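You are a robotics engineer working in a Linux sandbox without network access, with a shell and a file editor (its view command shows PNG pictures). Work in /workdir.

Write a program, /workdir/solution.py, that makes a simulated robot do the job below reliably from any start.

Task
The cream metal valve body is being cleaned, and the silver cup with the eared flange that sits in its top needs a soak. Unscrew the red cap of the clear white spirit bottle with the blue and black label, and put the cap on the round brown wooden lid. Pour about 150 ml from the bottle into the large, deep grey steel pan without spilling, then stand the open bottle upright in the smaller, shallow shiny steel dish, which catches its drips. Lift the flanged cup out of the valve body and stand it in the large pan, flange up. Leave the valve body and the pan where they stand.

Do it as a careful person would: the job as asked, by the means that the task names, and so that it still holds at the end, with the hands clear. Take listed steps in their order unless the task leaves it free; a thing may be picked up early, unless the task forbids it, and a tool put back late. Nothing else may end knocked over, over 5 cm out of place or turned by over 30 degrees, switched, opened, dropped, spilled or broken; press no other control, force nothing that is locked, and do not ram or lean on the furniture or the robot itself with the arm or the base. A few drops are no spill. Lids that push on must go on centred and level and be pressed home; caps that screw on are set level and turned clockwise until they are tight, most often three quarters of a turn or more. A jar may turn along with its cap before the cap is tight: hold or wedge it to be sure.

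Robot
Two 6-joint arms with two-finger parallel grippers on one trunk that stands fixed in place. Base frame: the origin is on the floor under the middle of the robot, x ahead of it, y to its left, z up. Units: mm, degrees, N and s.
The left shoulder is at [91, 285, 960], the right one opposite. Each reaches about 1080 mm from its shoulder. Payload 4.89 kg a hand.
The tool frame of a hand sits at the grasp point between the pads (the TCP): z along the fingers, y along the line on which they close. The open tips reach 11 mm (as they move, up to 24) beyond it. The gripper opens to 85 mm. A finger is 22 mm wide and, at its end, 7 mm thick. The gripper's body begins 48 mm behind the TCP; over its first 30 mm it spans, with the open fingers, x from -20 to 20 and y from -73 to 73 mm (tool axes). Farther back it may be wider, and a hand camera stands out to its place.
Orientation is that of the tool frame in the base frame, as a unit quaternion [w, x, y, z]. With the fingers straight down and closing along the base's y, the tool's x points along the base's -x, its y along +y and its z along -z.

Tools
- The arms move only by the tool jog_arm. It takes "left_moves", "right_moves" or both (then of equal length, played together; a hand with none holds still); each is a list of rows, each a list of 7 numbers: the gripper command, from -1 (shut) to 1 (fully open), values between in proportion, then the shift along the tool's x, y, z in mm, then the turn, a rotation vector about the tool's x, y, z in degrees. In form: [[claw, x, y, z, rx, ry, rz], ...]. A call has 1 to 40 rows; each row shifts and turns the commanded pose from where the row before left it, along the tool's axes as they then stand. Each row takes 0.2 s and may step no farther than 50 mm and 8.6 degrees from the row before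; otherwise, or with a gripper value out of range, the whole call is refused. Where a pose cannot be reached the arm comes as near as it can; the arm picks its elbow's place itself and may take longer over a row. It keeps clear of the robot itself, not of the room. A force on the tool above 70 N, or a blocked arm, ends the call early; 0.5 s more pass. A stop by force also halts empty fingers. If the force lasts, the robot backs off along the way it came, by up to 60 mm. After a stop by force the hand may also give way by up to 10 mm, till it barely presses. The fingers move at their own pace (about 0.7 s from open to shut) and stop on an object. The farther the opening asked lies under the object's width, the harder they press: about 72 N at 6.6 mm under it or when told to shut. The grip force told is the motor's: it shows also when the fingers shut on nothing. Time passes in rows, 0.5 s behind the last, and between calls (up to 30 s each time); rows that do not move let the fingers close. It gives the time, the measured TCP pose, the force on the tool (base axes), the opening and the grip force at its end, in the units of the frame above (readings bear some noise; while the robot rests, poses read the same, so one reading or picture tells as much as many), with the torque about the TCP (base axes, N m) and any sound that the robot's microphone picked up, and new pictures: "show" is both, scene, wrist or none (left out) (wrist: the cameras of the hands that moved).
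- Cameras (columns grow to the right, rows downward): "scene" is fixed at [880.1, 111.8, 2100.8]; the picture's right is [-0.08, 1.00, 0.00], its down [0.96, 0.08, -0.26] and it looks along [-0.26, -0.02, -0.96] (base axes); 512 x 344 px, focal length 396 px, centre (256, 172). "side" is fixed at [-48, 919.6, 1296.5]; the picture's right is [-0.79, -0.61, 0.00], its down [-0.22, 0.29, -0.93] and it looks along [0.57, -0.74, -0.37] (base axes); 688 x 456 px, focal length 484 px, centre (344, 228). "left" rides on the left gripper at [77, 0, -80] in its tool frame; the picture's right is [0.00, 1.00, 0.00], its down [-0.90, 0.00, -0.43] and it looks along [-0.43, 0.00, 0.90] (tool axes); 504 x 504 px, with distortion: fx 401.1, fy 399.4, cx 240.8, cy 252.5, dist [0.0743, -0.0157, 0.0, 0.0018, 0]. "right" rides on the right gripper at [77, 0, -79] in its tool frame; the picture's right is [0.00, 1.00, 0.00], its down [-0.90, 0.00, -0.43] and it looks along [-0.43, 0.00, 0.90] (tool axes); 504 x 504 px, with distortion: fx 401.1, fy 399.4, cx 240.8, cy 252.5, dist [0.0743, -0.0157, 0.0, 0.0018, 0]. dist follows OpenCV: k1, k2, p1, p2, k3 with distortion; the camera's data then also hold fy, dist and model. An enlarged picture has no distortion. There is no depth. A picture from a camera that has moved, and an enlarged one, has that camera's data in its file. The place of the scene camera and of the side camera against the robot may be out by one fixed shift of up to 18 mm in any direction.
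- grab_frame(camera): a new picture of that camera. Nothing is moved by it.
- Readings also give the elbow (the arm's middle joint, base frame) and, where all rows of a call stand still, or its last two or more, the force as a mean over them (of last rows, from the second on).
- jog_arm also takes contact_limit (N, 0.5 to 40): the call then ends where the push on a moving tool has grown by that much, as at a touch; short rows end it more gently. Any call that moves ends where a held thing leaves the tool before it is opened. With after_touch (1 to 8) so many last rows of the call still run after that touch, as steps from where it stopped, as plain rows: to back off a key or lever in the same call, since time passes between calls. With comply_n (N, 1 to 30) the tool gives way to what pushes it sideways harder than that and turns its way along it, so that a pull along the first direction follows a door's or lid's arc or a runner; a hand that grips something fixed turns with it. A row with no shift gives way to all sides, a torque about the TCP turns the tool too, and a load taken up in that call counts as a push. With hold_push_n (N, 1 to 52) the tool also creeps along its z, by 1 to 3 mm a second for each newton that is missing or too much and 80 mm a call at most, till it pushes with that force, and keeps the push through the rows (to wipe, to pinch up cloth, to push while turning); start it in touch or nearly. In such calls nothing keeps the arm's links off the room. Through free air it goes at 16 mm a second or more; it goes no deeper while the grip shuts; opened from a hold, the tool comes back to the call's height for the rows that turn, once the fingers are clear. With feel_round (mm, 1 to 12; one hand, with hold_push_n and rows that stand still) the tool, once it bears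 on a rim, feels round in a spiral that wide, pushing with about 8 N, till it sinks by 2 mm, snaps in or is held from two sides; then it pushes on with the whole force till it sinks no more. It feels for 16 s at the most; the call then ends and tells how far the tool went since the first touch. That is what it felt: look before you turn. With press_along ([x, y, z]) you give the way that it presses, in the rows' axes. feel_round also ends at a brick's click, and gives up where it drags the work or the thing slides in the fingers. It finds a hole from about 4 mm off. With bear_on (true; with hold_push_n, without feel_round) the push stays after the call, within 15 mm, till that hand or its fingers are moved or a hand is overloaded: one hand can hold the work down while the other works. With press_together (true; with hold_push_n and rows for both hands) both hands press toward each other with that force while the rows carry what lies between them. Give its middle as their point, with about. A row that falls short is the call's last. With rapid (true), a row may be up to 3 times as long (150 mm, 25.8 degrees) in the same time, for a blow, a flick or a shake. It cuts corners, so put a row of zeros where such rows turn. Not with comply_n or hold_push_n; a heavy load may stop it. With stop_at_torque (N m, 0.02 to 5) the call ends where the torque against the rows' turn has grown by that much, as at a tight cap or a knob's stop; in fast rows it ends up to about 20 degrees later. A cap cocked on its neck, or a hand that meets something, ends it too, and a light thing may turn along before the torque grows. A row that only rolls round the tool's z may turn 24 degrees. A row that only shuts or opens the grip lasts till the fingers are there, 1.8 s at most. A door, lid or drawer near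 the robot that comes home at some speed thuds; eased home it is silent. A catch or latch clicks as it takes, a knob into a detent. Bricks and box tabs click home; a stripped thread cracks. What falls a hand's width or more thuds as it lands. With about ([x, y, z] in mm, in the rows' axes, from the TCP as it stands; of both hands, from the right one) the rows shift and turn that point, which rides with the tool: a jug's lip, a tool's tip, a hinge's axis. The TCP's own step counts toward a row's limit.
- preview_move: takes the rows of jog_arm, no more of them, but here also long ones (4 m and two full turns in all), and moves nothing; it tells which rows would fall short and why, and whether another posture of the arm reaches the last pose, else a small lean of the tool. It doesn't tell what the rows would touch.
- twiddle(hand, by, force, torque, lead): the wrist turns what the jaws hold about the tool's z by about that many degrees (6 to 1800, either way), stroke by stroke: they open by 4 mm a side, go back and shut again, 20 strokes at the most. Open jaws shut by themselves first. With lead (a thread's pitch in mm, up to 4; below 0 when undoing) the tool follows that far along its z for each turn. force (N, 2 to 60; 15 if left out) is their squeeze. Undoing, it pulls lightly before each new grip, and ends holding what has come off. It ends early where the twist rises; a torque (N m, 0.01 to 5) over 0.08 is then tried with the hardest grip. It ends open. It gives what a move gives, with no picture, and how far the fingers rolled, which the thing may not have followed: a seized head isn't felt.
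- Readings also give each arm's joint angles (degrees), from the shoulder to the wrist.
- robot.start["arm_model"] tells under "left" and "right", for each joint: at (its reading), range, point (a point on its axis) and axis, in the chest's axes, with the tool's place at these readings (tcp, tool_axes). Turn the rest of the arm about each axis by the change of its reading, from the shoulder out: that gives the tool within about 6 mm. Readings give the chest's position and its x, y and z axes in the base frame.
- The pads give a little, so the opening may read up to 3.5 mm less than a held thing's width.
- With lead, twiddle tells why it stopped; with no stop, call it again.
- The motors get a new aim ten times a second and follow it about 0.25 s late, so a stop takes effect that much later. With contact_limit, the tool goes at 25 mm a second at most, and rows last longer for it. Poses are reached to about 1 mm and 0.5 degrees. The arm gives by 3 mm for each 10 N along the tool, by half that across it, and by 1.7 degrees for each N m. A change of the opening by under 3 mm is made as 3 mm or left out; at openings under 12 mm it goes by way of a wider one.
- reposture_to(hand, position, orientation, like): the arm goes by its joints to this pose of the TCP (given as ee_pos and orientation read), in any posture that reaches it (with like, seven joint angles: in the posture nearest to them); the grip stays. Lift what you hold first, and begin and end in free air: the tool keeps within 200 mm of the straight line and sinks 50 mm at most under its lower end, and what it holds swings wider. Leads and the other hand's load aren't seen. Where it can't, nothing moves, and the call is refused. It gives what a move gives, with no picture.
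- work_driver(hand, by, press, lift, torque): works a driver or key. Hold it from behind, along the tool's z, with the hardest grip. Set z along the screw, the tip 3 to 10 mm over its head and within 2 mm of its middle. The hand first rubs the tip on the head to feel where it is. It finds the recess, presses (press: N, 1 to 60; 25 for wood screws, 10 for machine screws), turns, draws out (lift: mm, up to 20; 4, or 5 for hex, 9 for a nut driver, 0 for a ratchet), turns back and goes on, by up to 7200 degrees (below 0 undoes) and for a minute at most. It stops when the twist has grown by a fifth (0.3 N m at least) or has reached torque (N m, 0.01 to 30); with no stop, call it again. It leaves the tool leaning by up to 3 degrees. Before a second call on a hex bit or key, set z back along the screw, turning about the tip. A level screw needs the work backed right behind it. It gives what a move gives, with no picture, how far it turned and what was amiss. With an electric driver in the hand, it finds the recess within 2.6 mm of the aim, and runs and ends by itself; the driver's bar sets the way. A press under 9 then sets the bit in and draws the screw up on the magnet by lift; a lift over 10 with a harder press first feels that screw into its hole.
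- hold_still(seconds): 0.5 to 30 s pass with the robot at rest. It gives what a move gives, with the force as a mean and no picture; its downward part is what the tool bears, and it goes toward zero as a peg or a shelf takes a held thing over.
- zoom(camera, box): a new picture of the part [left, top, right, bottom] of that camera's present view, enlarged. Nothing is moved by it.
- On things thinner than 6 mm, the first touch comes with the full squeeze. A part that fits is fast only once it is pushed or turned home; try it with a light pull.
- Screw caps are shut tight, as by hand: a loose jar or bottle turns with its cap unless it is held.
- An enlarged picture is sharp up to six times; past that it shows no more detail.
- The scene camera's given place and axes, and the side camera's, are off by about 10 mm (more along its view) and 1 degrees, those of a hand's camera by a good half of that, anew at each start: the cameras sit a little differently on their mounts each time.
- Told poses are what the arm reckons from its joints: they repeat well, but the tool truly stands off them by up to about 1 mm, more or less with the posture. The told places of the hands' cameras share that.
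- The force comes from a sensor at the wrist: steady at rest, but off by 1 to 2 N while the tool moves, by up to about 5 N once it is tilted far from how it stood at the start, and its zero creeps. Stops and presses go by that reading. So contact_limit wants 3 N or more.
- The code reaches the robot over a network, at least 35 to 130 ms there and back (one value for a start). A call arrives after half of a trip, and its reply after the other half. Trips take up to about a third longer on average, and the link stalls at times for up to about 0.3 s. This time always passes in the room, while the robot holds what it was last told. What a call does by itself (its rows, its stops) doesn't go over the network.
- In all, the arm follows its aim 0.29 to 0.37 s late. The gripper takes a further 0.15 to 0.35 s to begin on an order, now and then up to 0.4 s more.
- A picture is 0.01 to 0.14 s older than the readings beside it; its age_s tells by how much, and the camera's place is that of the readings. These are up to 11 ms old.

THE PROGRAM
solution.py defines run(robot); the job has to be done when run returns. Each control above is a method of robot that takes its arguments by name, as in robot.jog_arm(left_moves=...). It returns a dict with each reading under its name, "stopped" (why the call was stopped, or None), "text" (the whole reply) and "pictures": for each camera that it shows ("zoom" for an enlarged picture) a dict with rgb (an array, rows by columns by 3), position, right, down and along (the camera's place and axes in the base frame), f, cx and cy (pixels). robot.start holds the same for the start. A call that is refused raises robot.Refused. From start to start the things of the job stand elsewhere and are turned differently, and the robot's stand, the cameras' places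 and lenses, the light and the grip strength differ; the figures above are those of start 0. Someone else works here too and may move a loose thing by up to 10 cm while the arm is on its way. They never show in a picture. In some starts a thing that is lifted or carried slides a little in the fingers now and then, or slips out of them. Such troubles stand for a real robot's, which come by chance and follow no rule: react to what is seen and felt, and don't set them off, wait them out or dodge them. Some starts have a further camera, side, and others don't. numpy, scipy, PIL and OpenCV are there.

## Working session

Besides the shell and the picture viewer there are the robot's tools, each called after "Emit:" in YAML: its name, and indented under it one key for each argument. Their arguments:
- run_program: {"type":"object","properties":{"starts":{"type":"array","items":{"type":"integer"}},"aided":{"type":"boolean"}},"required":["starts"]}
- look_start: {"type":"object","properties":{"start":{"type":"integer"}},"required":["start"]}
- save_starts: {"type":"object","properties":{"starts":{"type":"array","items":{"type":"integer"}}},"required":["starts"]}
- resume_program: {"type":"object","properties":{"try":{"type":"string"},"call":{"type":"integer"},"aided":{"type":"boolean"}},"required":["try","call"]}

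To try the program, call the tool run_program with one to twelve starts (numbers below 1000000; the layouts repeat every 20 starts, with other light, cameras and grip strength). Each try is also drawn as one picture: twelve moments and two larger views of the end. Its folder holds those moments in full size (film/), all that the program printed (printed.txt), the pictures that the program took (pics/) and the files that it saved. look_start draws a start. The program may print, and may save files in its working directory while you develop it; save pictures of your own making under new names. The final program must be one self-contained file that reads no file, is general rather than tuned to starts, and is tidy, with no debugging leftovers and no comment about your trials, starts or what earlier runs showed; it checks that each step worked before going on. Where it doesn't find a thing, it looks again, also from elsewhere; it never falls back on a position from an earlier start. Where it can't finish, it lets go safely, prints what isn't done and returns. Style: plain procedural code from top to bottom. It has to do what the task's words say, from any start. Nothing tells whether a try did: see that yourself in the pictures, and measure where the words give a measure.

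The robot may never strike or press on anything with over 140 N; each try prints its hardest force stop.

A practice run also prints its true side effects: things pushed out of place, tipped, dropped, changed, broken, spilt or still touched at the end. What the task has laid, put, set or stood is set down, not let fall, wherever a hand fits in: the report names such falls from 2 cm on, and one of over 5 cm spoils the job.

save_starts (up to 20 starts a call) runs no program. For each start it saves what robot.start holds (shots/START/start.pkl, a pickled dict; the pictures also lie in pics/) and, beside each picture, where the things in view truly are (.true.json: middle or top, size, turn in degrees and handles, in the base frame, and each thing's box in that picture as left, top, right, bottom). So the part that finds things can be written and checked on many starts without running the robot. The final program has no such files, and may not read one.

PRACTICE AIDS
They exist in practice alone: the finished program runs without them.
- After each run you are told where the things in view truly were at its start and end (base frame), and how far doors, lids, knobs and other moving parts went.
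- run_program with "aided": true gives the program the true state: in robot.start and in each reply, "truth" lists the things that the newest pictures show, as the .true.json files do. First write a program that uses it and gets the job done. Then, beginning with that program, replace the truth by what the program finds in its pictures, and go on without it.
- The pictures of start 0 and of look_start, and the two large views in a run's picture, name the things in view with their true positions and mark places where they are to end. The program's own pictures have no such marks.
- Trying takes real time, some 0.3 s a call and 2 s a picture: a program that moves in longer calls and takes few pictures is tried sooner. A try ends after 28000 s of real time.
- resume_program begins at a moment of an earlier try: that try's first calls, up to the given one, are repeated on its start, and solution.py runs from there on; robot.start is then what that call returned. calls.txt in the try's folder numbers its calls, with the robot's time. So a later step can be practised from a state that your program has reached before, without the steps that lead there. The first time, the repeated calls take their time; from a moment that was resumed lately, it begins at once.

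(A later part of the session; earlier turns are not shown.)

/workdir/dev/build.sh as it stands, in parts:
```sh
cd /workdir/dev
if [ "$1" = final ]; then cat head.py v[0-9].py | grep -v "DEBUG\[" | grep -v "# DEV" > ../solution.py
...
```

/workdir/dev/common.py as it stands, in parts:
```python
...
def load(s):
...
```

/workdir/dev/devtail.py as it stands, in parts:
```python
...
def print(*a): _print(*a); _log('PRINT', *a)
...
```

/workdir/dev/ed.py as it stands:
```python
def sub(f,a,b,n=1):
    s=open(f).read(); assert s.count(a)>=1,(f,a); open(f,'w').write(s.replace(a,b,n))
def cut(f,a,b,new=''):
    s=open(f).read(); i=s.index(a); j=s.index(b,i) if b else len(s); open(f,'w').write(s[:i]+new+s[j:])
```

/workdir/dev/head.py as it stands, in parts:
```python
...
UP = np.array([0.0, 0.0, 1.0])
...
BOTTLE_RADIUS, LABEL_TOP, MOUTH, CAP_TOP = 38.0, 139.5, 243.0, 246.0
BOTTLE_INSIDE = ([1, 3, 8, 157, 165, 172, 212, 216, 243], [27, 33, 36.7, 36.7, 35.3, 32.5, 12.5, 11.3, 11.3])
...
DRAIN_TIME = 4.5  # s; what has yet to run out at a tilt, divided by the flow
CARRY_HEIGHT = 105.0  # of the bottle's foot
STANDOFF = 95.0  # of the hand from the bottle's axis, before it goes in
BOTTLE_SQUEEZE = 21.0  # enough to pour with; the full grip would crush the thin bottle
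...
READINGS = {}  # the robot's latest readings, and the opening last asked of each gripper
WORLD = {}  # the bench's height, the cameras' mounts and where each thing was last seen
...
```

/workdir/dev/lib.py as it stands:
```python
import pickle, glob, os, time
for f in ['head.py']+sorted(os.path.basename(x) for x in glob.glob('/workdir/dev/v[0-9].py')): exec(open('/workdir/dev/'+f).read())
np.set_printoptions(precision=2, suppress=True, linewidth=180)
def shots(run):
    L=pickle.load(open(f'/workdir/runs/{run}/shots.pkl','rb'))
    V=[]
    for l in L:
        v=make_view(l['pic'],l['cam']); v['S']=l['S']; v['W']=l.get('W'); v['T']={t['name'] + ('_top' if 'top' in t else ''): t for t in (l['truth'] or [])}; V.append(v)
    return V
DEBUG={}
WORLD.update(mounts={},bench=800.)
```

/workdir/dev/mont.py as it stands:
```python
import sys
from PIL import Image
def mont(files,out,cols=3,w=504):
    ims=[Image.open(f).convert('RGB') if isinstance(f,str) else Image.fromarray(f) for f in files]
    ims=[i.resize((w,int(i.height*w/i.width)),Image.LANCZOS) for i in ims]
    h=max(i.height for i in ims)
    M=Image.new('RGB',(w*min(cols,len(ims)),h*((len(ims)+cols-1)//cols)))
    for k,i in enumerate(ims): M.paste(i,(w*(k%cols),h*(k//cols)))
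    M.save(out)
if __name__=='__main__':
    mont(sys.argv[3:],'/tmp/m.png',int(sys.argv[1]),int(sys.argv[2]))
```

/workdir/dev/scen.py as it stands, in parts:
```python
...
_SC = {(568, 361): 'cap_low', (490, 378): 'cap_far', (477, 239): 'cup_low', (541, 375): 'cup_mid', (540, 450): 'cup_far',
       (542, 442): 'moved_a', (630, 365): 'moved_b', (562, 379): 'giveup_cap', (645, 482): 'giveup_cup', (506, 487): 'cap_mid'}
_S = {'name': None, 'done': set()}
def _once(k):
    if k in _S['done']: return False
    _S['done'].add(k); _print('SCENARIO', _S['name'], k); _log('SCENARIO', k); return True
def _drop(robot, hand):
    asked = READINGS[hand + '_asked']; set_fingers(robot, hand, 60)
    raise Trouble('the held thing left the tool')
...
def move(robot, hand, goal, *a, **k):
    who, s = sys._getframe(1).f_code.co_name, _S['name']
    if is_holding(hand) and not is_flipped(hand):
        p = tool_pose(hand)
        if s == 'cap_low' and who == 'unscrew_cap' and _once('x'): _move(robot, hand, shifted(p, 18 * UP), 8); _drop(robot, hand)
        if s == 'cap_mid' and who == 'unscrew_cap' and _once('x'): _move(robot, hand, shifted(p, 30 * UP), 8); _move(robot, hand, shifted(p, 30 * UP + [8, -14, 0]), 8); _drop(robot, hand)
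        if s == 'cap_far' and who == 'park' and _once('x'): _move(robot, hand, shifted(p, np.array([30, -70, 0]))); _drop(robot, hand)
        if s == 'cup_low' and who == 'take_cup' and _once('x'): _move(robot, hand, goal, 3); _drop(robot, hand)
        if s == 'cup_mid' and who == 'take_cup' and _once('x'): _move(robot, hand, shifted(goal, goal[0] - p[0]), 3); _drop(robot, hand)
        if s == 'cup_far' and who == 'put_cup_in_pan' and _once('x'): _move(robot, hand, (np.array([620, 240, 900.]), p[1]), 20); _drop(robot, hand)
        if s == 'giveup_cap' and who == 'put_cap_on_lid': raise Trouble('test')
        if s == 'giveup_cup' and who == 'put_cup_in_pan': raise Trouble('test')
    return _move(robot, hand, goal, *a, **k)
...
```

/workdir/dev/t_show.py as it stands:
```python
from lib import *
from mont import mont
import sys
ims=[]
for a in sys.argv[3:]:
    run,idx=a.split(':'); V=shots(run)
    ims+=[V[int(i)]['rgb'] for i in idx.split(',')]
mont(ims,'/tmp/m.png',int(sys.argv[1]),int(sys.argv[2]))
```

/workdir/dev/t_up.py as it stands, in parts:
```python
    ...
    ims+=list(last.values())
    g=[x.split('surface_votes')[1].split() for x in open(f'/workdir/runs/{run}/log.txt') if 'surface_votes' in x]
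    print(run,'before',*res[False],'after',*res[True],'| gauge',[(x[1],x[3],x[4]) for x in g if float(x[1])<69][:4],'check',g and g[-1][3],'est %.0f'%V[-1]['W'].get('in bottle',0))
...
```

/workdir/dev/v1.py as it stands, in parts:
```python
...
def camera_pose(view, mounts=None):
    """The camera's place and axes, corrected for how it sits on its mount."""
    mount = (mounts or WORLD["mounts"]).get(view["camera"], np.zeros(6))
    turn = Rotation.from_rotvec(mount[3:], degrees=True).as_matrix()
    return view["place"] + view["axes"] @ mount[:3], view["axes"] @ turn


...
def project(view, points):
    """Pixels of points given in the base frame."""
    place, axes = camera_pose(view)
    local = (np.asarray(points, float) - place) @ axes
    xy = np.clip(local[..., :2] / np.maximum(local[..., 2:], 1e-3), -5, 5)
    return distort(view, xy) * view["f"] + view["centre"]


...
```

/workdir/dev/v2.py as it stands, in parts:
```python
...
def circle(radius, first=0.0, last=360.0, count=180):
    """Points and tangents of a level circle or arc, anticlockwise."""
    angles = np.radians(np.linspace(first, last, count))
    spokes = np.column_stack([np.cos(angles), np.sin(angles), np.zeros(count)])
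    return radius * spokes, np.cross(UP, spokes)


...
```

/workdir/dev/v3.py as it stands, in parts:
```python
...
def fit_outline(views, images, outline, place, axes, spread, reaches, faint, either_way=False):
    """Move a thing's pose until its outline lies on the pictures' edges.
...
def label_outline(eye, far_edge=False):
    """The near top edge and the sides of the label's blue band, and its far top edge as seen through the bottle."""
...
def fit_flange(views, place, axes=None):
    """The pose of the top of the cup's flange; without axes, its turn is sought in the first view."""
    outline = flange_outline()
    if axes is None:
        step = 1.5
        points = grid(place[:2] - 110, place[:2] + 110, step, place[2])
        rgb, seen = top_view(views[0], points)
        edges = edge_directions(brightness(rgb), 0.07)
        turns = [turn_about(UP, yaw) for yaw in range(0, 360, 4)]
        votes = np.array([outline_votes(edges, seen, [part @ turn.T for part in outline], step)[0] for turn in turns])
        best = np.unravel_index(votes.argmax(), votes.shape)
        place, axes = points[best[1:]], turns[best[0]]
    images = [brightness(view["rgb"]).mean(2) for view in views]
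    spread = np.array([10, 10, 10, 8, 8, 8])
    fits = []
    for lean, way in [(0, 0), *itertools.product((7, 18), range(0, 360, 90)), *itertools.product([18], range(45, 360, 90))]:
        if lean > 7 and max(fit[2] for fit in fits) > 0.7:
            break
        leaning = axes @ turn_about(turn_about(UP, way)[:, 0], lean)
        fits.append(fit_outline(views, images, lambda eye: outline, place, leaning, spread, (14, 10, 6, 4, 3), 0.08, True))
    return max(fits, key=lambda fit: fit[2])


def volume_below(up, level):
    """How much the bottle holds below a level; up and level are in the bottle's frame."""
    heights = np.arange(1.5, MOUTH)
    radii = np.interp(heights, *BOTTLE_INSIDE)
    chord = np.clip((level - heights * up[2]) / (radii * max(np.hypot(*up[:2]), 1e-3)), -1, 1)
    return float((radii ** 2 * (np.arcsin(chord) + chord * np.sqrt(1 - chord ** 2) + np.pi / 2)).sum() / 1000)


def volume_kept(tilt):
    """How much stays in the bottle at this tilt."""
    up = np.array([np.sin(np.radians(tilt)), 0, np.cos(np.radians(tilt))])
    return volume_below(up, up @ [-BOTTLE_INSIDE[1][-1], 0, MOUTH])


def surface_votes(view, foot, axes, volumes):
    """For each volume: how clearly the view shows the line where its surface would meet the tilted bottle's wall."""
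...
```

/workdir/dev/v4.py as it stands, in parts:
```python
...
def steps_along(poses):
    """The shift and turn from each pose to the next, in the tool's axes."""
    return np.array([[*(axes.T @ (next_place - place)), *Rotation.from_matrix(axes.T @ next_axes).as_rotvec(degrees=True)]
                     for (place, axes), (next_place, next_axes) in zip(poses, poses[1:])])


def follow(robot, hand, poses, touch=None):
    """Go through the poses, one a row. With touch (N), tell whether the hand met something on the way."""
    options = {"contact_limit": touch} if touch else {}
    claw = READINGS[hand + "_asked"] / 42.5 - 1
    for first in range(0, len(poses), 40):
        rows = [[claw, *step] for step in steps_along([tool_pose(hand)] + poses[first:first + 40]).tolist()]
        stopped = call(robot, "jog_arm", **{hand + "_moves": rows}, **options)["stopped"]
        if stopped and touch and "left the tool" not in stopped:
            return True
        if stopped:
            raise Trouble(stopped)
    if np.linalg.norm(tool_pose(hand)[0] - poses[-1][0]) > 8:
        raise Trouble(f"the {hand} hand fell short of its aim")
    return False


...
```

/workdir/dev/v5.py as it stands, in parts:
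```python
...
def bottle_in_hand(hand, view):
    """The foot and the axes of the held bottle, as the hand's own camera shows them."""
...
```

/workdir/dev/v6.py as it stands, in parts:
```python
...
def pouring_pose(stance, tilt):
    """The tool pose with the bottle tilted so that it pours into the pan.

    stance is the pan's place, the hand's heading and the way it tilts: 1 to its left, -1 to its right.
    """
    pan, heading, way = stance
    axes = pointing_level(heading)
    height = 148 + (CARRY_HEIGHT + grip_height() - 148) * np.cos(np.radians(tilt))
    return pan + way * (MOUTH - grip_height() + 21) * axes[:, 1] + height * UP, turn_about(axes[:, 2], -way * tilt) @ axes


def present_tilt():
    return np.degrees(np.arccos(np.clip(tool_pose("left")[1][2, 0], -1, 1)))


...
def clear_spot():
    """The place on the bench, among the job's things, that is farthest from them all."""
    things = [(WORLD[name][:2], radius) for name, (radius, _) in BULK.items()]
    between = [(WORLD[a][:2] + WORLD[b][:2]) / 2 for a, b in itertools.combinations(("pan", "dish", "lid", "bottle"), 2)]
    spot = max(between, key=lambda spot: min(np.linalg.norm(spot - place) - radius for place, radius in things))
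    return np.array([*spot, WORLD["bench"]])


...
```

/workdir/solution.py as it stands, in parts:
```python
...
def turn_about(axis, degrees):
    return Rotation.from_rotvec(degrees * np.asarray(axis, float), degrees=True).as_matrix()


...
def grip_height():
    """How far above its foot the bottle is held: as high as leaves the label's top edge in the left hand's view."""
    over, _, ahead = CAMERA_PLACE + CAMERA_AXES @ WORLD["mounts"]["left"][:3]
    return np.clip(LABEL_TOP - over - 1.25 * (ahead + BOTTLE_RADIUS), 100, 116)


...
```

```bash
cd /workdir/dev; cat > /tmp/e.py <<'EOF'
import sys; sys.path.insert(0,'/workdir/dev')
from ed import *
cut('v3.py','    fits = []\n    for lean, way in','def volume_below','''    fits = []
    for lean, ways in ((0, 1), (7, 4), (18, 8)):
        if lean > 7 and max(fit[2] for fit in fits) > 0.7:
            break
        for way in range(0, 360, 360 // ways):
            leaning = axes @ turn_about(turn_about(UP, way)[:, 0], lean)
            fits.append(fit_outline(views, images, lambda eye: outline, place, leaning, spread,
                                    (14, 10, 6, 4, 3), 0.08, either_way=True))
    return max(fits, key=lambda fit: fit[2])


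''')
cut('v4.py','    return np.array([[*(axes.T @ (next_place','def follow','''    return np.array([[*(axes.T @ (onward - place)), *Rotation.from_matrix(axes.T @ turned).as_rotvec(degrees=True)]
                     for (place, axes), (onward, turned) in zip(poses, poses[1:])])


''')
cut('v6.py','    height = 148 +','def present_tilt','''    aside = MOUTH - grip_height() + SPOUT_SETBACK
    height = POURING_HEIGHT + (CARRY_HEIGHT + grip_height() - POURING_HEIGHT) * np.cos(np.radians(tilt))
    return pan + way * aside * axes[:, 1] + height * UP, turn_about(axes[:, 2], -way * tilt) @ axes


''')
sub('head.py','STANDOFF = 95.0','''POURING_HEIGHT = 148.0  # of the bottle's axis when it lies level
SPOUT_SETBACK = 21.0  # of the bottle's mouth from the pan's middle
STANDOFF = 95.0''')
sub('v6.py','''    between = [(WORLD[a][:2] + WORLD[b][:2]) / 2 for a, b in itertools.combinations(("pan", "dish", "lid", "bottle"), 2)]
''','''    pairs = itertools.combinations(("pan", "dish", "lid", "bottle"), 2)
    between = [(WORLD[a][:2] + WORLD[b][:2]) / 2 for a, b in pairs]
''')
sub('scen.py',"(542, 442): 'moved_a', (630, 365): 'moved_b', (562, 379): 'giveup_cap', (645, 482): 'giveup_cup'","(542, 442): 'cap_mid', (630, 365): 'cap_low', (562, 379): 'cap_far', (645, 482): 'cup_high'")
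sub('scen.py',"        if s == 'giveup_cap'","        if s == 'cup_high' and who == 'rise_to' and _once('x'): _drop(robot, hand)\n        if s == 'giveup_cap'")
EOF
python3 /tmp/e.py; sh build.sh; cat scen.py >> ../solution.py; python3 -m py_compile ../solution.py
```

```text
1508 ../solution.py
```

Emit:
run_program:
  starts: [142,149,170,173,175,178]
  aided: true

```text
start 142: the program ran to its end; ended at 330 s after 176 calls; force stops 0; side effects: none; picture: runs/019_start142/film.png
truly, at the start (base frame, mm): white spirit bottle middle [497.0, -4.0, 921.0], turned 132.0 degrees; wooden lid middle [500.0, -170.0, 819.0], turned -90.0 degrees; wash pan middle [568.0, 361.0, 838.0], turned -81.0 degrees; parts dish top [561.0, -369.0, 814.0], turned -22.0 degrees; flanged cup middle [911.0, 85.0, 905.0], turned -82.0 degrees; wash pan top [568.0, 361.0, 804.0], turned -81.0 degrees; lid middle [497.0, -4.0, 1035.0], turned 132.0 degrees
truly, at the end (base frame, mm): white spirit bottle middle [563.0, -371.0, 935.0], turned 123.0 degrees; wooden lid middle [500.0, -170.0, 819.0], turned -90.0 degrees; wash pan middle [568.0, 361.0, 838.0], turned -81.0 degrees; parts dish top [561.0, -369.0, 814.0], turned -22.0 degrees; flanged cup middle [573.0, 354.0, 832.0], turned -72.0 degrees; wash pan top [568.0, 361.0, 804.0], turned -81.0 degrees
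truly, parts that move: degreaser spray trigger turns from 0 (shut) to 20 (open) degrees: -0 at the start, -0 to -0 on the way, -0 at the end
SCENARIO cap_low x
Trying to unscrew the cap: the held thing left the tool.
Poured about 151 ml.
The job is done.

start 149: the program ran to its end; ended at 364 s after 200 calls; force stops 0; side effects: none; picture: runs/019_start149/film.png
truly, at the start (base frame, mm): white spirit bottle middle [533.0, 27.0, 921.0], turned -47.0 degrees; wooden lid middle [468.0, -190.0, 819.0], turned 83.0 degrees; wash pan middle [540.0, 450.0, 838.0], turned -172.0 degrees; parts dish top [497.0, -414.0, 814.0], turned 48.0 degrees; flanged cup middle [911.0, 35.0, 905.0], turned -82.0 degrees; wash pan top [540.0, 450.0, 804.0], turned -172.0 degrees; lid middle [533.0, 27.0, 1035.0], turned -47.0 degrees
truly, at the end (base frame, mm): white spirit bottle middle [499.0, -415.0, 935.0], turned -72.0 degrees; wooden lid middle [468.0, -190.0, 819.0], turned 83.0 degrees; wash pan middle [540.0, 450.0, 838.0], turned -172.0 degrees; flanged cup middle [546.0, 436.0, 832.0], turned -71.0 degrees; wash pan top [540.0, 450.0, 804.0], turned -172.0 degrees
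truly, parts that move: degreaser spray trigger turns from 0 (shut) to 20 (open) degrees: -0 at the start, -0 to -0 on the way, -0 at the end
Poured about 149 ml.
SCENARIO cup_far x
Trying to stand the cup in the pan: the held thing left the tool.
The job is done.

start 170: the program ran to its end; ended at 348 s after 189 calls; force stops 0; side effects: none; picture: runs/019_start170/film.png
truly, at the start (base frame, mm): white spirit bottle middle [596.0, 169.0, 921.0], turned -1.0 degrees; wooden lid middle [620.0, -101.0, 819.0], turned -180.0 degrees; wash pan middle [542.0, 442.0, 838.0], turned -88.0 degrees; parts dish top [610.0, -424.0, 814.0], turned 115.0 degrees; flanged cup middle [961.0, 135.0, 905.0], turned -82.0 degrees; wash pan top [542.0, 442.0, 804.0], turned -88.0 degrees; lid middle [596.0, 169.0, 1035.0], turned -1.0 degrees
truly, at the end (base frame, mm): white spirit bottle middle [611.0, -425.0, 935.0], turned -40.0 degrees; wooden lid middle [620.0, -101.0, 819.0], turned -180.0 degrees; wash pan middle [542.0, 442.0, 838.0], turned -88.0 degrees; flanged cup middle [549.0, 435.0, 832.0], turned -72.0 degrees; wash pan top [542.0, 442.0, 804.0], turned -88.0 degrees
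truly, parts that move: degreaser spray trigger turns from 0 (shut) to 20 (open) degrees: -0 at the start, -0 to -0 on the way, -0 at the end
SCENARIO cap_mid x
Trying to unscrew the cap: the held thing left the tool.
Poured about 149 ml.
The job is done.

start 173: the program ran to its end; ended at 321 s after 174 calls; force stops 0; side effects: none; picture: runs/019_start173/film.png
truly, at the start (base frame, mm): white spirit bottle middle [581.0, -1.0, 921.0], turned 93.0 degrees; wooden lid middle [549.0, -197.0, 819.0], turned -106.0 degrees; wash pan middle [630.0, 365.0, 838.0], turned 105.0 degrees; parts dish top [524.0, -417.0, 814.0], turned -136.0 degrees; flanged cup middle [911.0, 85.0, 905.0], turned -82.0 degrees; wash pan top [630.0, 365.0, 804.0], turned 105.0 degrees; lid middle [581.0, -1.0, 1035.0], turned 93.0 degrees
truly, at the end (base frame, mm): white spirit bottle middle [527.0, -417.0, 935.0], turned 77.0 degrees; wooden lid middle [549.0, -197.0, 819.0], turned -106.0 degrees; wash pan middle [630.0, 365.0, 838.0], turned 105.0 degrees; parts dish top [524.0, -417.0, 814.0], turned -136.0 degrees; flanged cup middle [633.0, 355.0, 832.0], turned -70.0 degrees; wash pan top [630.0, 365.0, 804.0], turned 105.0 degrees
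truly, parts that move: degreaser spray trigger turns from 0 (shut) to 20 (open) degrees: -0 at the start, -0 to -0 on the way, -0 at the end
SCENARIO cap_low x
Trying to unscrew the cap: the held thing left the tool.
Poured about 148 ml.
The job is done.

start 175: the program ran to its end; ended at 397 s after 228 calls; force stops 0; side effects: spirit broken; picture: runs/019_start175/film.png
truly, at the start (base frame, mm): white spirit bottle middle [508.0, 155.0, 921.0], turned -54.0 degrees; wooden lid middle [481.0, -156.0, 819.0], turned 146.0 degrees; wash pan middle [562.0, 379.0, 838.0], turned -141.0 degrees; parts dish top [532.0, -432.0, 814.0], turned -170.0 degrees; flanged cup middle [911.0, 35.0, 905.0], turned -82.0 degrees; wash pan top [562.0, 379.0, 804.0], turned -141.0 degrees; lid middle [508.0, 155.0, 1035.0], turned -54.0 degrees
truly, at the end (base frame, mm): white spirit bottle middle [476.0, 154.0, 921.0], turned -45.0 degrees; wooden lid middle [481.0, -156.0, 819.0], turned 146.0 degrees; wash pan middle [562.0, 379.0, 838.0], turned -141.0 degrees; parts dish top [532.0, -432.0, 814.0], turned -170.0 degrees; flanged cup middle [911.0, 35.0, 905.0], turned -82.0 degrees; wash pan top [562.0, 379.0, 804.0], turned -141.0 degrees
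truly, parts that move: degreaser spray trigger turns from 0 (shut) to 20 (open) degrees: -0 at the start, -0 to -0 on the way, -0 at the end
SCENARIO cap_far x
Trying to put the cap on the wooden lid: the held thing left the tool.
Poured about 144 ml.
Trying to stand the bottle in the dish: the bottle did not show where it was expected.
Trying to stand the bottle in the dish: the bottle did not show where it was expected.
Trying to stand the bottle in the dish: the bottle did not show where it was expected.
Trying to stand the bottle in the dish: the bottle did not show where it was expected.
Not done: stand the bottle in the dish; stand the cup in the pan.

start 178: the program ran to its end; ended at 330 s after 175 calls; force stops 0; side effects: none; picture: runs/019_start178/film.png
truly, at the start (base frame, mm): white spirit bottle middle [548.0, 129.0, 921.0], turned 63.0 degrees; wooden lid middle [619.0, -97.0, 819.0], turned 9.0 degrees; wash pan middle [645.0, 482.0, 838.0], turned 176.0 degrees; parts dish top [597.0, -357.0, 814.0], turned 64.0 degrees; flanged cup middle [961.0, 135.0, 905.0], turned -82.0 degrees; wash pan top [645.0, 482.0, 804.0], turned 176.0 degrees; lid middle [548.0, 129.0, 1035.0], turned 63.0 degrees
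truly, at the end (base frame, mm): white spirit bottle middle [597.0, -359.0, 935.0], turned 44.0 degrees; wooden lid middle [619.0, -97.0, 819.0], turned 9.0 degrees; wash pan middle [645.0, 482.0, 838.0], turned 176.0 degrees; flanged cup middle [650.0, 471.0, 832.0], turned -73.0 degrees; wash pan top [645.0, 482.0, 804.0], turned 176.0 degrees
truly, parts that move: degreaser spray trigger turns from 0 (shut) to 20 (open) degrees: -0 at the start, -0 to -0 on the way, -0 at the end
SCENARIO cup_high x
Trying to put the cap on the wooden lid: the held thing left the tool.
Poured about 148 ml.
The job is done.
```

```bash
cd /workdir/dev; grep -E "squeeze|PRINT|SCEN|bottle \[|fit_label|search bottle" /workdir/runs/019_start175/log.txt | sed -E 's/call<//; s/jog_arm //; s/  +/ /g; s/\[ /[/g; s/F \[[^]]*\]//' | awk '$1>84 && $1<325' | grep -v -E "hold_still" | awk '!/fit_label/ || $1>275' | cut -c1-190
```

```text
 84.3 #44 l set_fingers<squeeze_bottle<take_bottle [504.9 154.1 914.7] w 70.5 36.2  
 120.0 #52 twiddle r twist_off<unscrew_cap<run [507.6 154.4 1061.7] w 34.5 84.4  it has come off its thread and is still held -390.0 || bottle [508. 154. 922.] tilt 0 yaw -46.0 in l [7.2 0.2
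 123.0 SCENARIO x
 125.8 PRINT Trying to put the cap on the wooden lid: the held thing left the tool.
 149.7 #67 l call [505.4 154.6 1019.5] w 69.3 22.6  || bottle [508. 155. 1026.] tilt 0 yaw -46.0 in l [6.5 -0.4 2.6]
 154.6 #70 l call [560.3 399.8 1019. ] w 69.3 23.0  || bottle [562. 400. 1022.] tilt 1 yaw -46.0 in l [3. -0.2 1.7]
 179.8 #82 r call [537.5 84.4 826.6] w 55.2 0.0  || bottle [562. 399. 1021.] tilt 1 yaw -46.0 in l [2.1 0.6 1.7]
 181.8 #83 r set_fingers<fetch_cap<unscrew_cap [537.7 84.5 826.5] w 33.6 84.7  || bottle [562. 399. 1022.] tilt 1 yaw -46.0 in l [3.1 0.6 1.8]
 184.3 #84 r call [537.2 83.7 949.1] w 33.9 29.4  || bottle [562. 399. 1021.] tilt 1 yaw -46.0 in l [2.1 0.6 1.7] cap [536. 85. 934.] tilt 0 yaw -23.0 in r [-1.8 0.1 15.1]
 186.4 #85 r call [537.4 83.5 1129.3] w 33.9 29.2  || bottle [562. 399. 1022.] tilt 1 yaw -46.0 in l [3.1 0.6 1.8] cap [537. 85. 1114.] tilt 0 yaw -23.0 in r [-1.5 -0.7 15.3]
 191.1 #86 r call [429.8 -399.8 1335.9] w 33.6 26.8  || bottle [562. 399. 1021.] tilt 1 yaw -46.0 in l [2.1 0.5 1.7] cap [430. -399. 1329.] tilt 10 yaw -154.0 in r [-1.5 0.8 6.7]
 191.1 #87 shot 21 scene look<locate<locate bottle [562. 399. 1022.] tilt 1 yaw -46.0 in l [3.1 0.5 1.7]
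 195.3 #90 r call [481.3 -157. 1102.2] w 33.6 26.4  || bottle [562. 400. 1021.] tilt 1 yaw -46.0 in l [2.1 -0.3 1.8] cap [483. -156. 1099.] tilt 0 yaw -122.0 in r [-2. -0. 3.2]
 197.2 #91 r call [479.5 -156.1 923.4] w 33.6 26.5  || bottle [562. 399. 1022.] tilt 1 yaw -46.0 in l [3.1 0.6 1.8] cap [481. -155. 921.] tilt 1 yaw -122.0 in r [-1.9 0.1 2.4]
 199.3 #95 r call [478.1 -159.9 885.4] w 33.6 26.7  || bottle [562. 399. 1021.] tilt 1 yaw -46.0 in l [2.1 0.5 1.8] cap [479. -159. 883.] tilt 0 yaw -122.0 in r [-1.2 0.3 2.4]
 204.1 #96 r call [478.3 -159.8 861.3] w 33.6 26.3  stopped in row 21 (right hand): the force on the tool changed by as much as was asked; the || bottle [562. 399. 1022.] tilt 1 yaw -46.0 in
 218.4 #106 l call [562. 229. 1019.] w 69.3 23.1  || bottle [564. 229. 1022.] tilt 1 yaw -46.0 in l [3. -0. 2.]
 221.9 #107 l tilt_bottle<gauge_bottle [561.9 229.5 989.6] w 69.6 23.6  || bottle [563. 227. 988.] tilt 54 yaw -30.0 in l [-3. 0.2 1.1]
 225.7 #110 l tilt_bottle<gauge_bottle [562.5 228.7 983.1] w 69.6 24.2  || bottle [564. 226. 982.] tilt 60 yaw -24.0 in l [-2.9 0.4 1.5]
 230.2 #113 l tilt_bottle<pour [562. 229.5 965.2] w 69.6 24.1  || bottle [563. 227. 964.] tilt 76 yaw -12.0 in l [-2.7 -0.5 1. ]
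 232.2 #115 l tilt_bottle<let_run [562.5 229.4 955.3] w 69.6 24.4  || bottle [562. 223. 954.] tilt 83 yaw -3.0 in l [-6.5 -0.6 -0.5]
 242.4 #128 l tilt_bottle<pour [561.2 228.8 965. ] w 69.6 22.9  || bottle [560. 220. 963.] tilt 76 yaw -10.0 in l [-9. 0.2 -1.2]
 247.3 #132 l tilt_bottle<let_run [561.9 229.5 954.8] w 69.6 23.8  || bottle [561. 221. 954.] tilt 84 yaw -1.0 in l [-8.5 0.1 -0.9]
 253.0 #139 l tilt_bottle<pour [562.2 228.9 965.4] w 69.6 22.9  || bottle [561. 221. 963.] tilt 76 yaw -10.0 in l [-8.3 -0.4 -1.2]
 255.5 PRINT Poured about 144 ml.
 260.4 #142 l tilt_bottle<pour [562.3 229.5 1019.8] w 69.3 22.9  || bottle [561. 229. 1011.] tilt 5 yaw -45.0 in l [-8.8 0.5 -1.3]
 262.8 #145 l call [561.8 229.6 1050.3] w 69.3 22.5  || bottle [561. 229. 1041.] tilt 5 yaw -45.0 in l [-9.3 0.6 -0.8]
 265.1 #146 l call [505.7 154.3 1048.8] w 69.3 22.7  || bottle [505. 154. 1040.] tilt 5 yaw -45.0 in l [-8.8 0.3 -0.7]
 268.9 #149 l call [505.7 155.2 975.7] w 69.3 22.1  || bottle [504. 155. 967.] tilt 2 yaw -46.0 in l [-8.8 0.2 -0.6]
 275.2 #150 l call [505. 155.7 931.2] w 69.3 22.7  stopped in row 29 (left hand): the force on the tool changed by as much as was asked; the || bottle [503. 156. 923.] tilt 2 yaw -46.0 in l 
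 276.7 #151 l set_fingers<back_off<stand_bottle [505. 155.7 931.3] w 85.2 0.1  || bottle [499. 155. 921.] tilt 0 yaw -45.0 in l [-10.9 0.6 -4.7]
 280.2 fit_label [-3. -0.2 1.6] lean -0.0 0.92
 285.1 fit_label [2.8 0.2 -10.2] lean -0.0 0.68
 289.4 fit_label [-3.9 0.1 1.6] lean -0.0 0.92
 291.7 fit_label [-4.2 -0.1 1.9] lean -0.0 0.93
 293.9 fit_label [-2.8 -0. 1.5] lean -0.0 0.95
 297.6 #169 l set_fingers<squeeze_bottle<take_bottle [495.9 154.9 914.3] w 70.8 11.1  || bottle [499. 155. 922.] tilt 0 yaw -45.0 in l [7.7 -0.1 3.2]
 299.7 #170 l set_fingers<squeeze_bottle<take_bottle [496. 154.8 914.4] w 69.6 20.8  
 302.6 #171 l set_fingers<squeeze_bottle<take_bottle [496.7 155.3 914.9] w 66.0 17.2  
 304.7 #172 l set_fingers<squeeze_bottle<take_bottle [495.7 155.7 914.6] w 63.6 38.3  || bottle [499. 155. 921.] tilt 0 yaw -45.0 in l [6.4 0.7 3.3]
 308.0 #173 l call [496.4 155.6 1018.8] w 63.6 35.7  || bottle [501. 155. 1014.] tilt 3 yaw -45.0 in l [-4.8 0.6 4.6]
 309.0 fit_label [7.5 1.5 -6.2] lean -9.4 0.84
 310.2 #176 l call [496.3 155.4 1049.7] w 63.6 35.5  || bottle [501. 155. 1045.] tilt 3 yaw -45.0 in l [-4.7 0.4 4.7]
 311.3 #177 l call [496.3 154.9 1049.9] w 63.6 35.3  || bottle [501. 155. 1046.] tilt 3 yaw -45.0 in l [-3.9 -0.1 4.7]
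 312.4 fit_label [7.5 0.9 -6.6] lean -9.3 0.84
 314.8 #180 l call [485.5 153.8 979.3] w 63.6 35.2  || bottle [489. 154. 974.] tilt 6 yaw -45.0 in l [-4.7 -0.1 4.3]
 321.7 #181 l call [485.7 154.7 928.7] w 63.6 35.7  stopped in row 32 (left hand): the force on the tool changed by as much as was asked; the || bottle [489. 155. 924.] tilt 6 yaw -45.0 in l
 323.2 #182 l set_fingers<back_off<stand_bottle [485. 154.5 928.8] w 85.2 0.2  || bottle [476. 154. 922.] tilt 0 yaw -45.0 in l [-8.2 0.5 -7.8]
```

```bash
cd /workdir/dev; cat > t_sq.py <<'EOF'
import sys,re,glob,os,pickle,collections
import numpy as np
D=collections.defaultdict(list)
for run in [os.path.basename(p) for a in sys.argv[1:] for p in sorted(glob.glob(f'/workdir/runs/{a}*'))]:
    L=pickle.load(open(f'/workdir/runs/{run}/shots.pkl','rb')); R=collections.defaultdict(list)
    for l in L:
        S=l['S']
        for h in ('left','right'):
            if S[h+'_joint angles'][5]<0 and S[h+'_grip_force']>4:
                R[(l['W']['uncapped'],round(S[h+'_asked'],1))].append((S[h+'_grip_force'],S[h+'_width']))
    for k,v in R.items(): v=np.array(v); D[k].append((v[:,0].min(),v[:,0].max(),v[:,1].mean(),run[9:]))
for k,v in sorted(D.items()):
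    v.sort(); print(k,len(v),' '.join('%.0f-%.0f@%.1f'%x[:3] for x in v))
EOF
python3 t_sq.py 015 016 017 018 019; for r in /workdir/runs/01[6-9]*; do grep -h "squeeze_bottle" $r/log.txt | sed -E 's/.* w ([0-9.]+) ([0-9.]+).*/\1:\2/' | tr '\n' ' '; echo; done | sort | awk 'NR%2'
```

```text
(False, 67.3) 45 22-22@69.6 23-23@70.8 23-23@71.2 24-24@71.1 24-25@69.6 24-25@71.3 24-24@70.6 24-25@69.6 25-25@71.3 25-26@71.2 25-25@71.3 26-26@70.3 26-27@71.2 26-26@71.2 26-27@70.6 27-27@71.3 27-27@71.2 28-28@70.8 28-28@71.1 29-29@70.4 29-29@70.7 29-33@69.6 29-29@70.4 29-30@70.8 30-30@70.8 30-30@70.4 31-32@70.5 31-31@70.7 31-31@70.7 31-31@70.5 32-32@70.7 32-33@70.7 33-33@70.8 33-33@70.7 33-34@70.7 33-34@70.8 33-33@70.7 34-34@70.5 34-35@70.7 34-35@70.4 35-35@70.7 35-35@70.3 36-36@70.5 39-40@70.4 40-40@70.4
(True, 60.9) 1 35-36@63.6
(True, 64.1) 8 25-27@67.2 27-29@68.4 30-31@68.9 30-34@67.2 30-30@68.9 30-39@67.9 31-33@68.0 33-34@67.2
(True, 67.3) 45 15-28@70.4 15-17@69.9 17-18@70.1 17-28@70.4 17-19@69.8 17-24@70.7 18-24@70.4 18-18@69.6 18-31@70.3 19-30@70.2 20-34@69.7 21-33@70.6 22-26@69.2 22-24@69.4 22-27@71.1 22-24@69.6 22-24@69.3 22-26@70.0 23-24@71.1 23-24@69.3 24-26@71.3 24-26@71.4 25-29@70.1 25-26@71.2 26-27@71.2 26-29@69.5 26-27@71.2 26-28@71.3 26-28@71.0 28-29@70.2 28-30@70.0 28-30@70.8 28-35@70.6 29-30@70.8 29-31@69.5 29-31@70.3 30-32@70.9 30-31@70.6 31-33@70.3 31-33@70.7 32-33@70.6 32-34@70.7 32-34@70.7 32-34@70.5 33-35@70.5

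71.8:8.1 69.6:23.8 
72.0:12.4 70.4:28.9 67.5:27.4 
72.0:13.4 69.9:33.8 
72.0:15.4 70.4:34.8 67.2:34.1 70.7:10.9 69.6:22.9 
72.3:12.2 71.2:23.5 
72.3:13.9 71.2:26.1 
72.3:15.4 70.4:39.7 
72.4:12.6 70.8:28.2 
72.4:13.1 70.8:29.3 
72.4:13.5 70.3:34.9 
72.4:13.8 70.7:31.9 
72.4:14.7 71.1:27.5 
72.4:15.1 70.7:32.4 
72.5:10.9 70.8:22.7 68.9:30.2 
72.5:13.8 70.8:29.3 
72.5:14.4 71.2:26.7 
72.5:14.8 71.2:26.4 
72.5:15.1 71.3:27.0 
72.6:15.1 70.7:33.3 
```

```bash
cd /workdir/dev; grep -E "shot|PRINT|fit_label|search bottle" /workdir/runs/019_start175/log.txt | awk '$1>323 && $1<356' | cut -c1-130; grep -E "surface_votes" /workdir/runs/019_start175/log.txt | sed -E 's/ +/ /g; s/surface_votes //; s/tilt //' | tr '\n' '|'; python3 t_up.py 019 | sed -E "s/[',]//g"; python3 t_show.py 3 400 019_start175:$(grep -E "shot" /workdir/runs/019_start175/log.txt | awk '$1>310 && $1<334{printf "%s,",$4}' | sed 's/,$//')
```

```text
 326.5 #185 shot 52 left look<sight_bottle<stand_bottle
 326.5     fit_label [ 7.7  0.9 -6.3] lean -0.0 0.88
 330.9 #189 shot 53 left look<sight_bottle<take_bottle
 330.9     fit_label [ 15.6   1.4 -43. ] lean -0.0 0.66
 334.6 #191 shot 54 scene look<locate<locate
 334.6 #192 shot 55 right look<locate<locate
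 334.6     search bottle ['s', 'r'] [-6.3  2.9] 0.25
 334.6     search bottle ['r'] [-116.3  -77.1] 0.00
 339.2 #195 shot 56 right look<look_from<locate
 339.2     search bottle ['s', 'r', 'r'] [-4. -6.] 0.40
 339.2     search bottle ['r'] [-6. -6.] 0.64
 342.9 PRINT Trying to stand the bottle in the dish: the bottle did not show where it was expected.
 347.1 #199 shot 57 left look<sight_bottle<take_bottle
 347.1     fit_label [ 17.7   2.2 -43.3] lean -0.0 0.67
 350.8 #201 shot 58 scene look<locate<locate
 350.8 #202 shot 59 right look<locate<locate
 350.8     search bottle ['s', 'r'] [-6.  4.] 0.27
 350.8     search bottle ['r'] [-108.   88.] 0.00
 355.4 #205 shot 60 right look<look_from<locate
 355.4     search bottle ['s', 'r', 'r'] [-4. -8.] 0.40
 355.4     search bottle ['r'] [-6. -6.] 0.62
 224.0 53.7 V 614 383/157| 227.8 60.2 V 616 451/222| 233.3 83.6 V 569 530/221| 234.8 83.6 V 527 492/221| 236.3 83.6 V 507 414/243| 237.8 83.6 V 497 467/228| 239.2 83.6 V 485 378/271| 240.6 83.6 V 481 454/226| 244.9 75.7 V 501 298/210| 248.3 83.9 V 461 337/306| 249.8 83.9 V 461 405/260| 251.3 83.9 V 459 416/248| 255.5 75.8 V 486 373/230|019_start142 before 592(56/46) 592(56/41) 592(83/65) after 410(125/97) 416(141/85) | gauge [(53.7 586 305/125) (60.2 586 319/125)] check 420 est 435
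019_start149 before 659(535/107) 659(635/121) after 503(280/140) 503(266/151) | gauge [(54.1 662 457/228) (60.1 664 496/315)] check 516 est 514
019_start170 before 613(502/102) 613(522/99) 613(528/91) after 456(271/138) 456(251/133) | gauge [(53.9 620 397/149) (60.1 618 444/169)] check 462 est 470
019_start173 before 537(160/132) 541(164/122) 541(134/133) after 393(216/118) 393(228/103) | gauge [(53.9 550 394/142) (60.2 548 359/136)] check 411 est 401
019_start175 before 613(540/68) 613(513/47) 611(505/91) after 446(178/139) 446(184/166) 444(173/98) | gauge [(53.7 614 383/157) (60.2 616 451/222)] check 486 est 471
019_start178 before 505(261/86) 505(264/117) 503(239/188) after 346(151/80) 348(156/100) | gauge [(54.0 508 294/149) (60.0 512 343/172)] check 350 est 362
```

View /tmp/m.png

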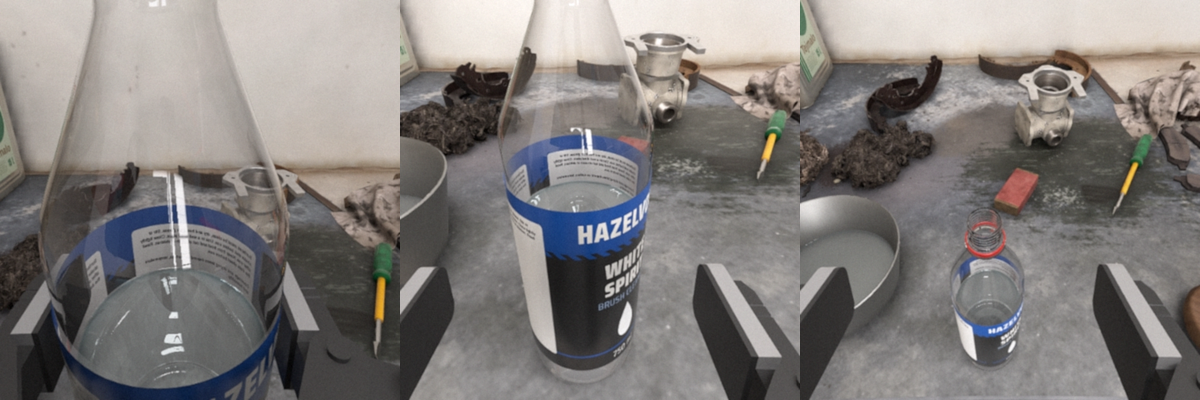

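```bash
cd /workdir/dev; grep -E "shot|fit_label|surface" /workdir/runs/019_start175/log.txt | awk '$1>240 && $1<245' | cut -c1-130; cat > t_lv.py <<'EOF'
from lib import *
from mont import mont
import sys
ims=[]
for a in sys.argv[1:]:
  run,idx=a.split(':'); V=shots(run)
  for i in idx.split(','):
    v=V[int(i)]; WORLD.update(v['W']); READINGS.update(v['S'])
    foot,axes=bottle_in_hand('left',v); vols=np.arange(300,700,2.); vo=surface_votes(v,foot,axes,vols)
    im=v['rgb'].copy(); eye=(camera_pose(v)[0]-foot-LABEL_TOP*axes[:,2])@axes
    for q in project(v,foot+LABEL_TOP*axes[:,2]+label_outline(eye,True)[0]@axes.T): cv2.circle(im,tuple(q.round().astype(int).tolist()),1,(0,255,0),-1)
    up=axes[2]; lv=brentq(lambda l:volume_below(up,l)-vols[vo.argmax()],-30,200); uphill=np.array([*up[:2],0])/np.hypot(*up[:2])
    for h in np.arange(60,210,4.):
        r=np.interp(h,*BOTTLE_INSIDE); rise=(lv-h*up[2])/(up@uphill)
        if abs(rise)<r:
            for w in (1,-1):
                q=project(v,foot+axes@(rise*uphill+w*np.sqrt(r*r-rise*rise)*np.cross(UP,uphill)+h*UP)); cv2.circle(im,tuple(q.round().astype(int).tolist()),1,(255,0,0),-1)
    pk=[k for k in range(1,len(vo)-1) if vo[k]>=vo[max(k-4,0):k+5].max() and vo[k]>100]
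    print(a,i,[(vols[k].item(),round(vo[k])) for k in pk]); ims.append(im)
mont(ims,'/tmp/m.png',3,480)
EOF
python3 t_lv.py 019_start175:$(grep -E "shot.*see_volume" /workdir/runs/019_start175/log.txt | awk '($1>240 && $1<245) || $1>255{printf "%s,",$4}' | sed 's/,$//')
```

```text
 240.6 #127 shot 36 left look<see_volume<let_run
 240.6     fit_label [-5.2  5.5  2.7] lean 2.5 0.08
 240.6     fit_label [ 2.6 -3.1  1. ] lean 1.1 0.11
 240.6     fit_label [-15.4  13.   11.2] lean -0.4 0.11
 240.6     fit_label [11.  -8.9 -5.4] lean 1.6 0.05
 240.6     fit_label [ 2.1 10.1 -2.8] lean -0.2 0.02
 240.6     surface_votes tilt 83.6 V 481 454/226
 244.9 #130 shot 37 left look<see_volume<pour
 244.9     fit_label [12.5 -4.4 -2.9] lean 0.1 0.06
 244.9     fit_label [ 1.9 -2.4 -0.2] lean 1.0 0.12
 244.9     fit_label [-5.2  5.7  3.9] lean -4.3 0.15
 244.9     fit_label [ 19.5 -14.1  -5.3] lean 0.1 0.05
 244.9     fit_label [ 1.4 10.2  1.3] lean 0.1 0.04
 244.9     surface_votes tilt 75.7 V 501 298/210
 244.9 #131 shot 38 scene look<pan_has_moved<pour
019_start175:36,37,42 36 [(452.0, 125), (480.0, 457), (602.0, 122)]
019_start175:36,37,42 37 [(432.0, 104), (500.0, 298), (660.0, 139)]
019_start175:36,37,42 42 [(440.0, 151), (484.0, 372), (664.0, 158)]
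```

View /tmp/m.png

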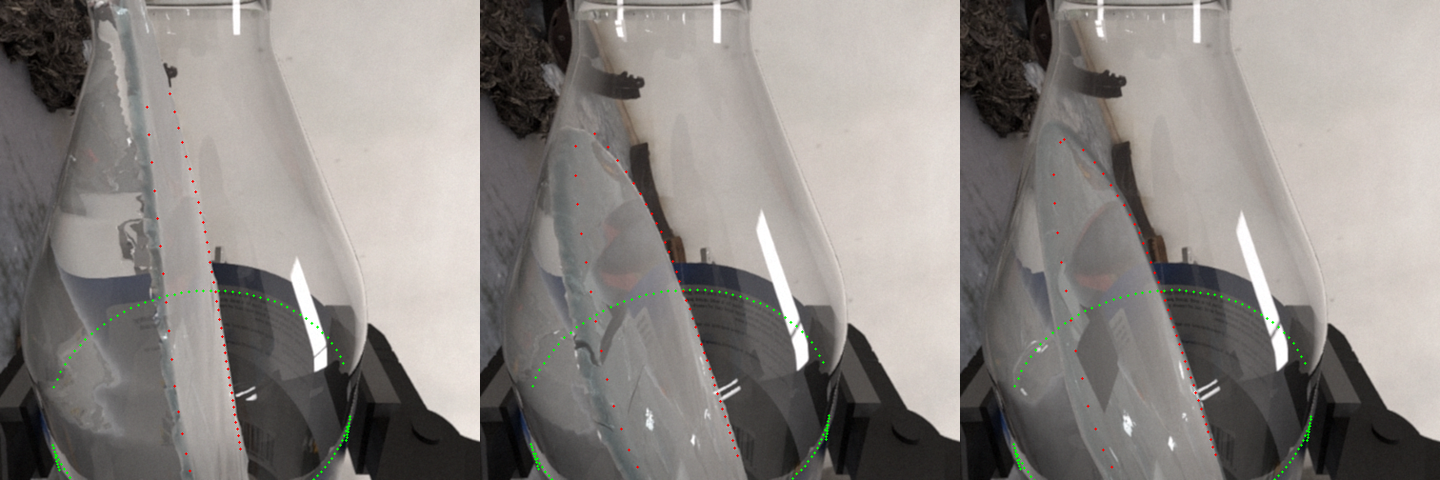

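```bash
cd /workdir/dev; python3 t_up.py 015 016 017 018 019 > /tmp/up.txt; cat > t_tilt.py <<'EOF'
from lib import *
import re
R=[]
for line in open('/tmp/up.txt'):
    run=line.split()[0]
    def good(s):
        v=[(float(a),float(b),float(c)) for a,b,c in re.findall(r'(\d+)\((\d+)/(\d+)\)',s)]; v=[a for a,b,c in v if b>1.25*c and b>140]; return np.median(v) if v else np.nan
    before=good(line.split('before')[1].split('after')[0]); after=good(line.split('after')[1].split('|')[0])
    T=[];Wt=[];S=[];tilt=[]; who=''; G=[]; C=[]
    for l in open(f'/workdir/runs/{run}/log.txt'):
        w=l.split()
        if 'shot' in w: who=w[5]
        if w[1]=='bear': T.append(float(w[0])); Wt.append(float(w[2]))
        if w[1]=='surface_votes':
            if 'let_run' in who: tilt.append(float(w[3])); S.append(float(w[5]))
            elif 'gauge' in who: G.append(float(w[5]))
            else: C.append(float(w[5]))
    if not T or len(C)!=1: continue
    T=np.array(T); dec=np.exp((T[-1]-T)/DRAIN_TIME); run_=np.polyfit(dec,Wt,1)[0]; runv=np.polyfit(dec[1:],S[1:],1)[0]; k=volume_kept(np.mean(tilt))
    R.append([np.mean(G[-2:]),before,after,k+0.8*run_,float(line.split()[-1]),np.median((np.array(S)-run_*dec)[2:])+0.8*run_,C[0],run_,runv,k+0.8*runv])
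R=np.array(R); print(len(R))
def st(n,x): x=x[np.isfinite(x)]; x=x[abs(x-np.median(x))<60]; print(n,len(x),'mean %.1f sd %.1f  %.0f..%.0f'%(x.mean(),x.std(),x.min(),x.max()))
st('gauge-before',R[:,0]-R[:,1]); st('measured-tilt model - after',R[:,3]-R[:,2]); st('own est - after',R[:,4]-R[:,2]); st('in-pour vision - after',R[:,5]-R[:,2]); st('check - after',R[:,6]-R[:,2]); st('run w-v',R[:,7]-R[:,8]); st('vision-model',R[:,5]-R[:,3]); st('check-model',R[:,6]-R[:,3]); st('poured model - upright',(R[:,0]-R[:,3])-(R[:,1]-R[:,2]))
EOF
python3 t_tilt.py
```

```text
42
gauge-before 34 mean 3.5 sd 7.8  -28..13
measured-tilt model - after 36 mean 10.0 sd 5.0  -1..20
own est - after 36 mean 8.2 sd 6.9  -7..19
in-pour vision - after 36 mean 8.8 sd 5.6  -2..21
check - after 36 mean 6.6 sd 6.8  -4..29
run w-v 42 mean 3.7 sd 2.5  -5..9
vision-model 42 mean -0.3 sd 7.1  -18..16
check-model 42 mean -2.3 sd 7.8  -18..16
poured model - upright 30 mean -6.4 sd 10.0  -43..8
```

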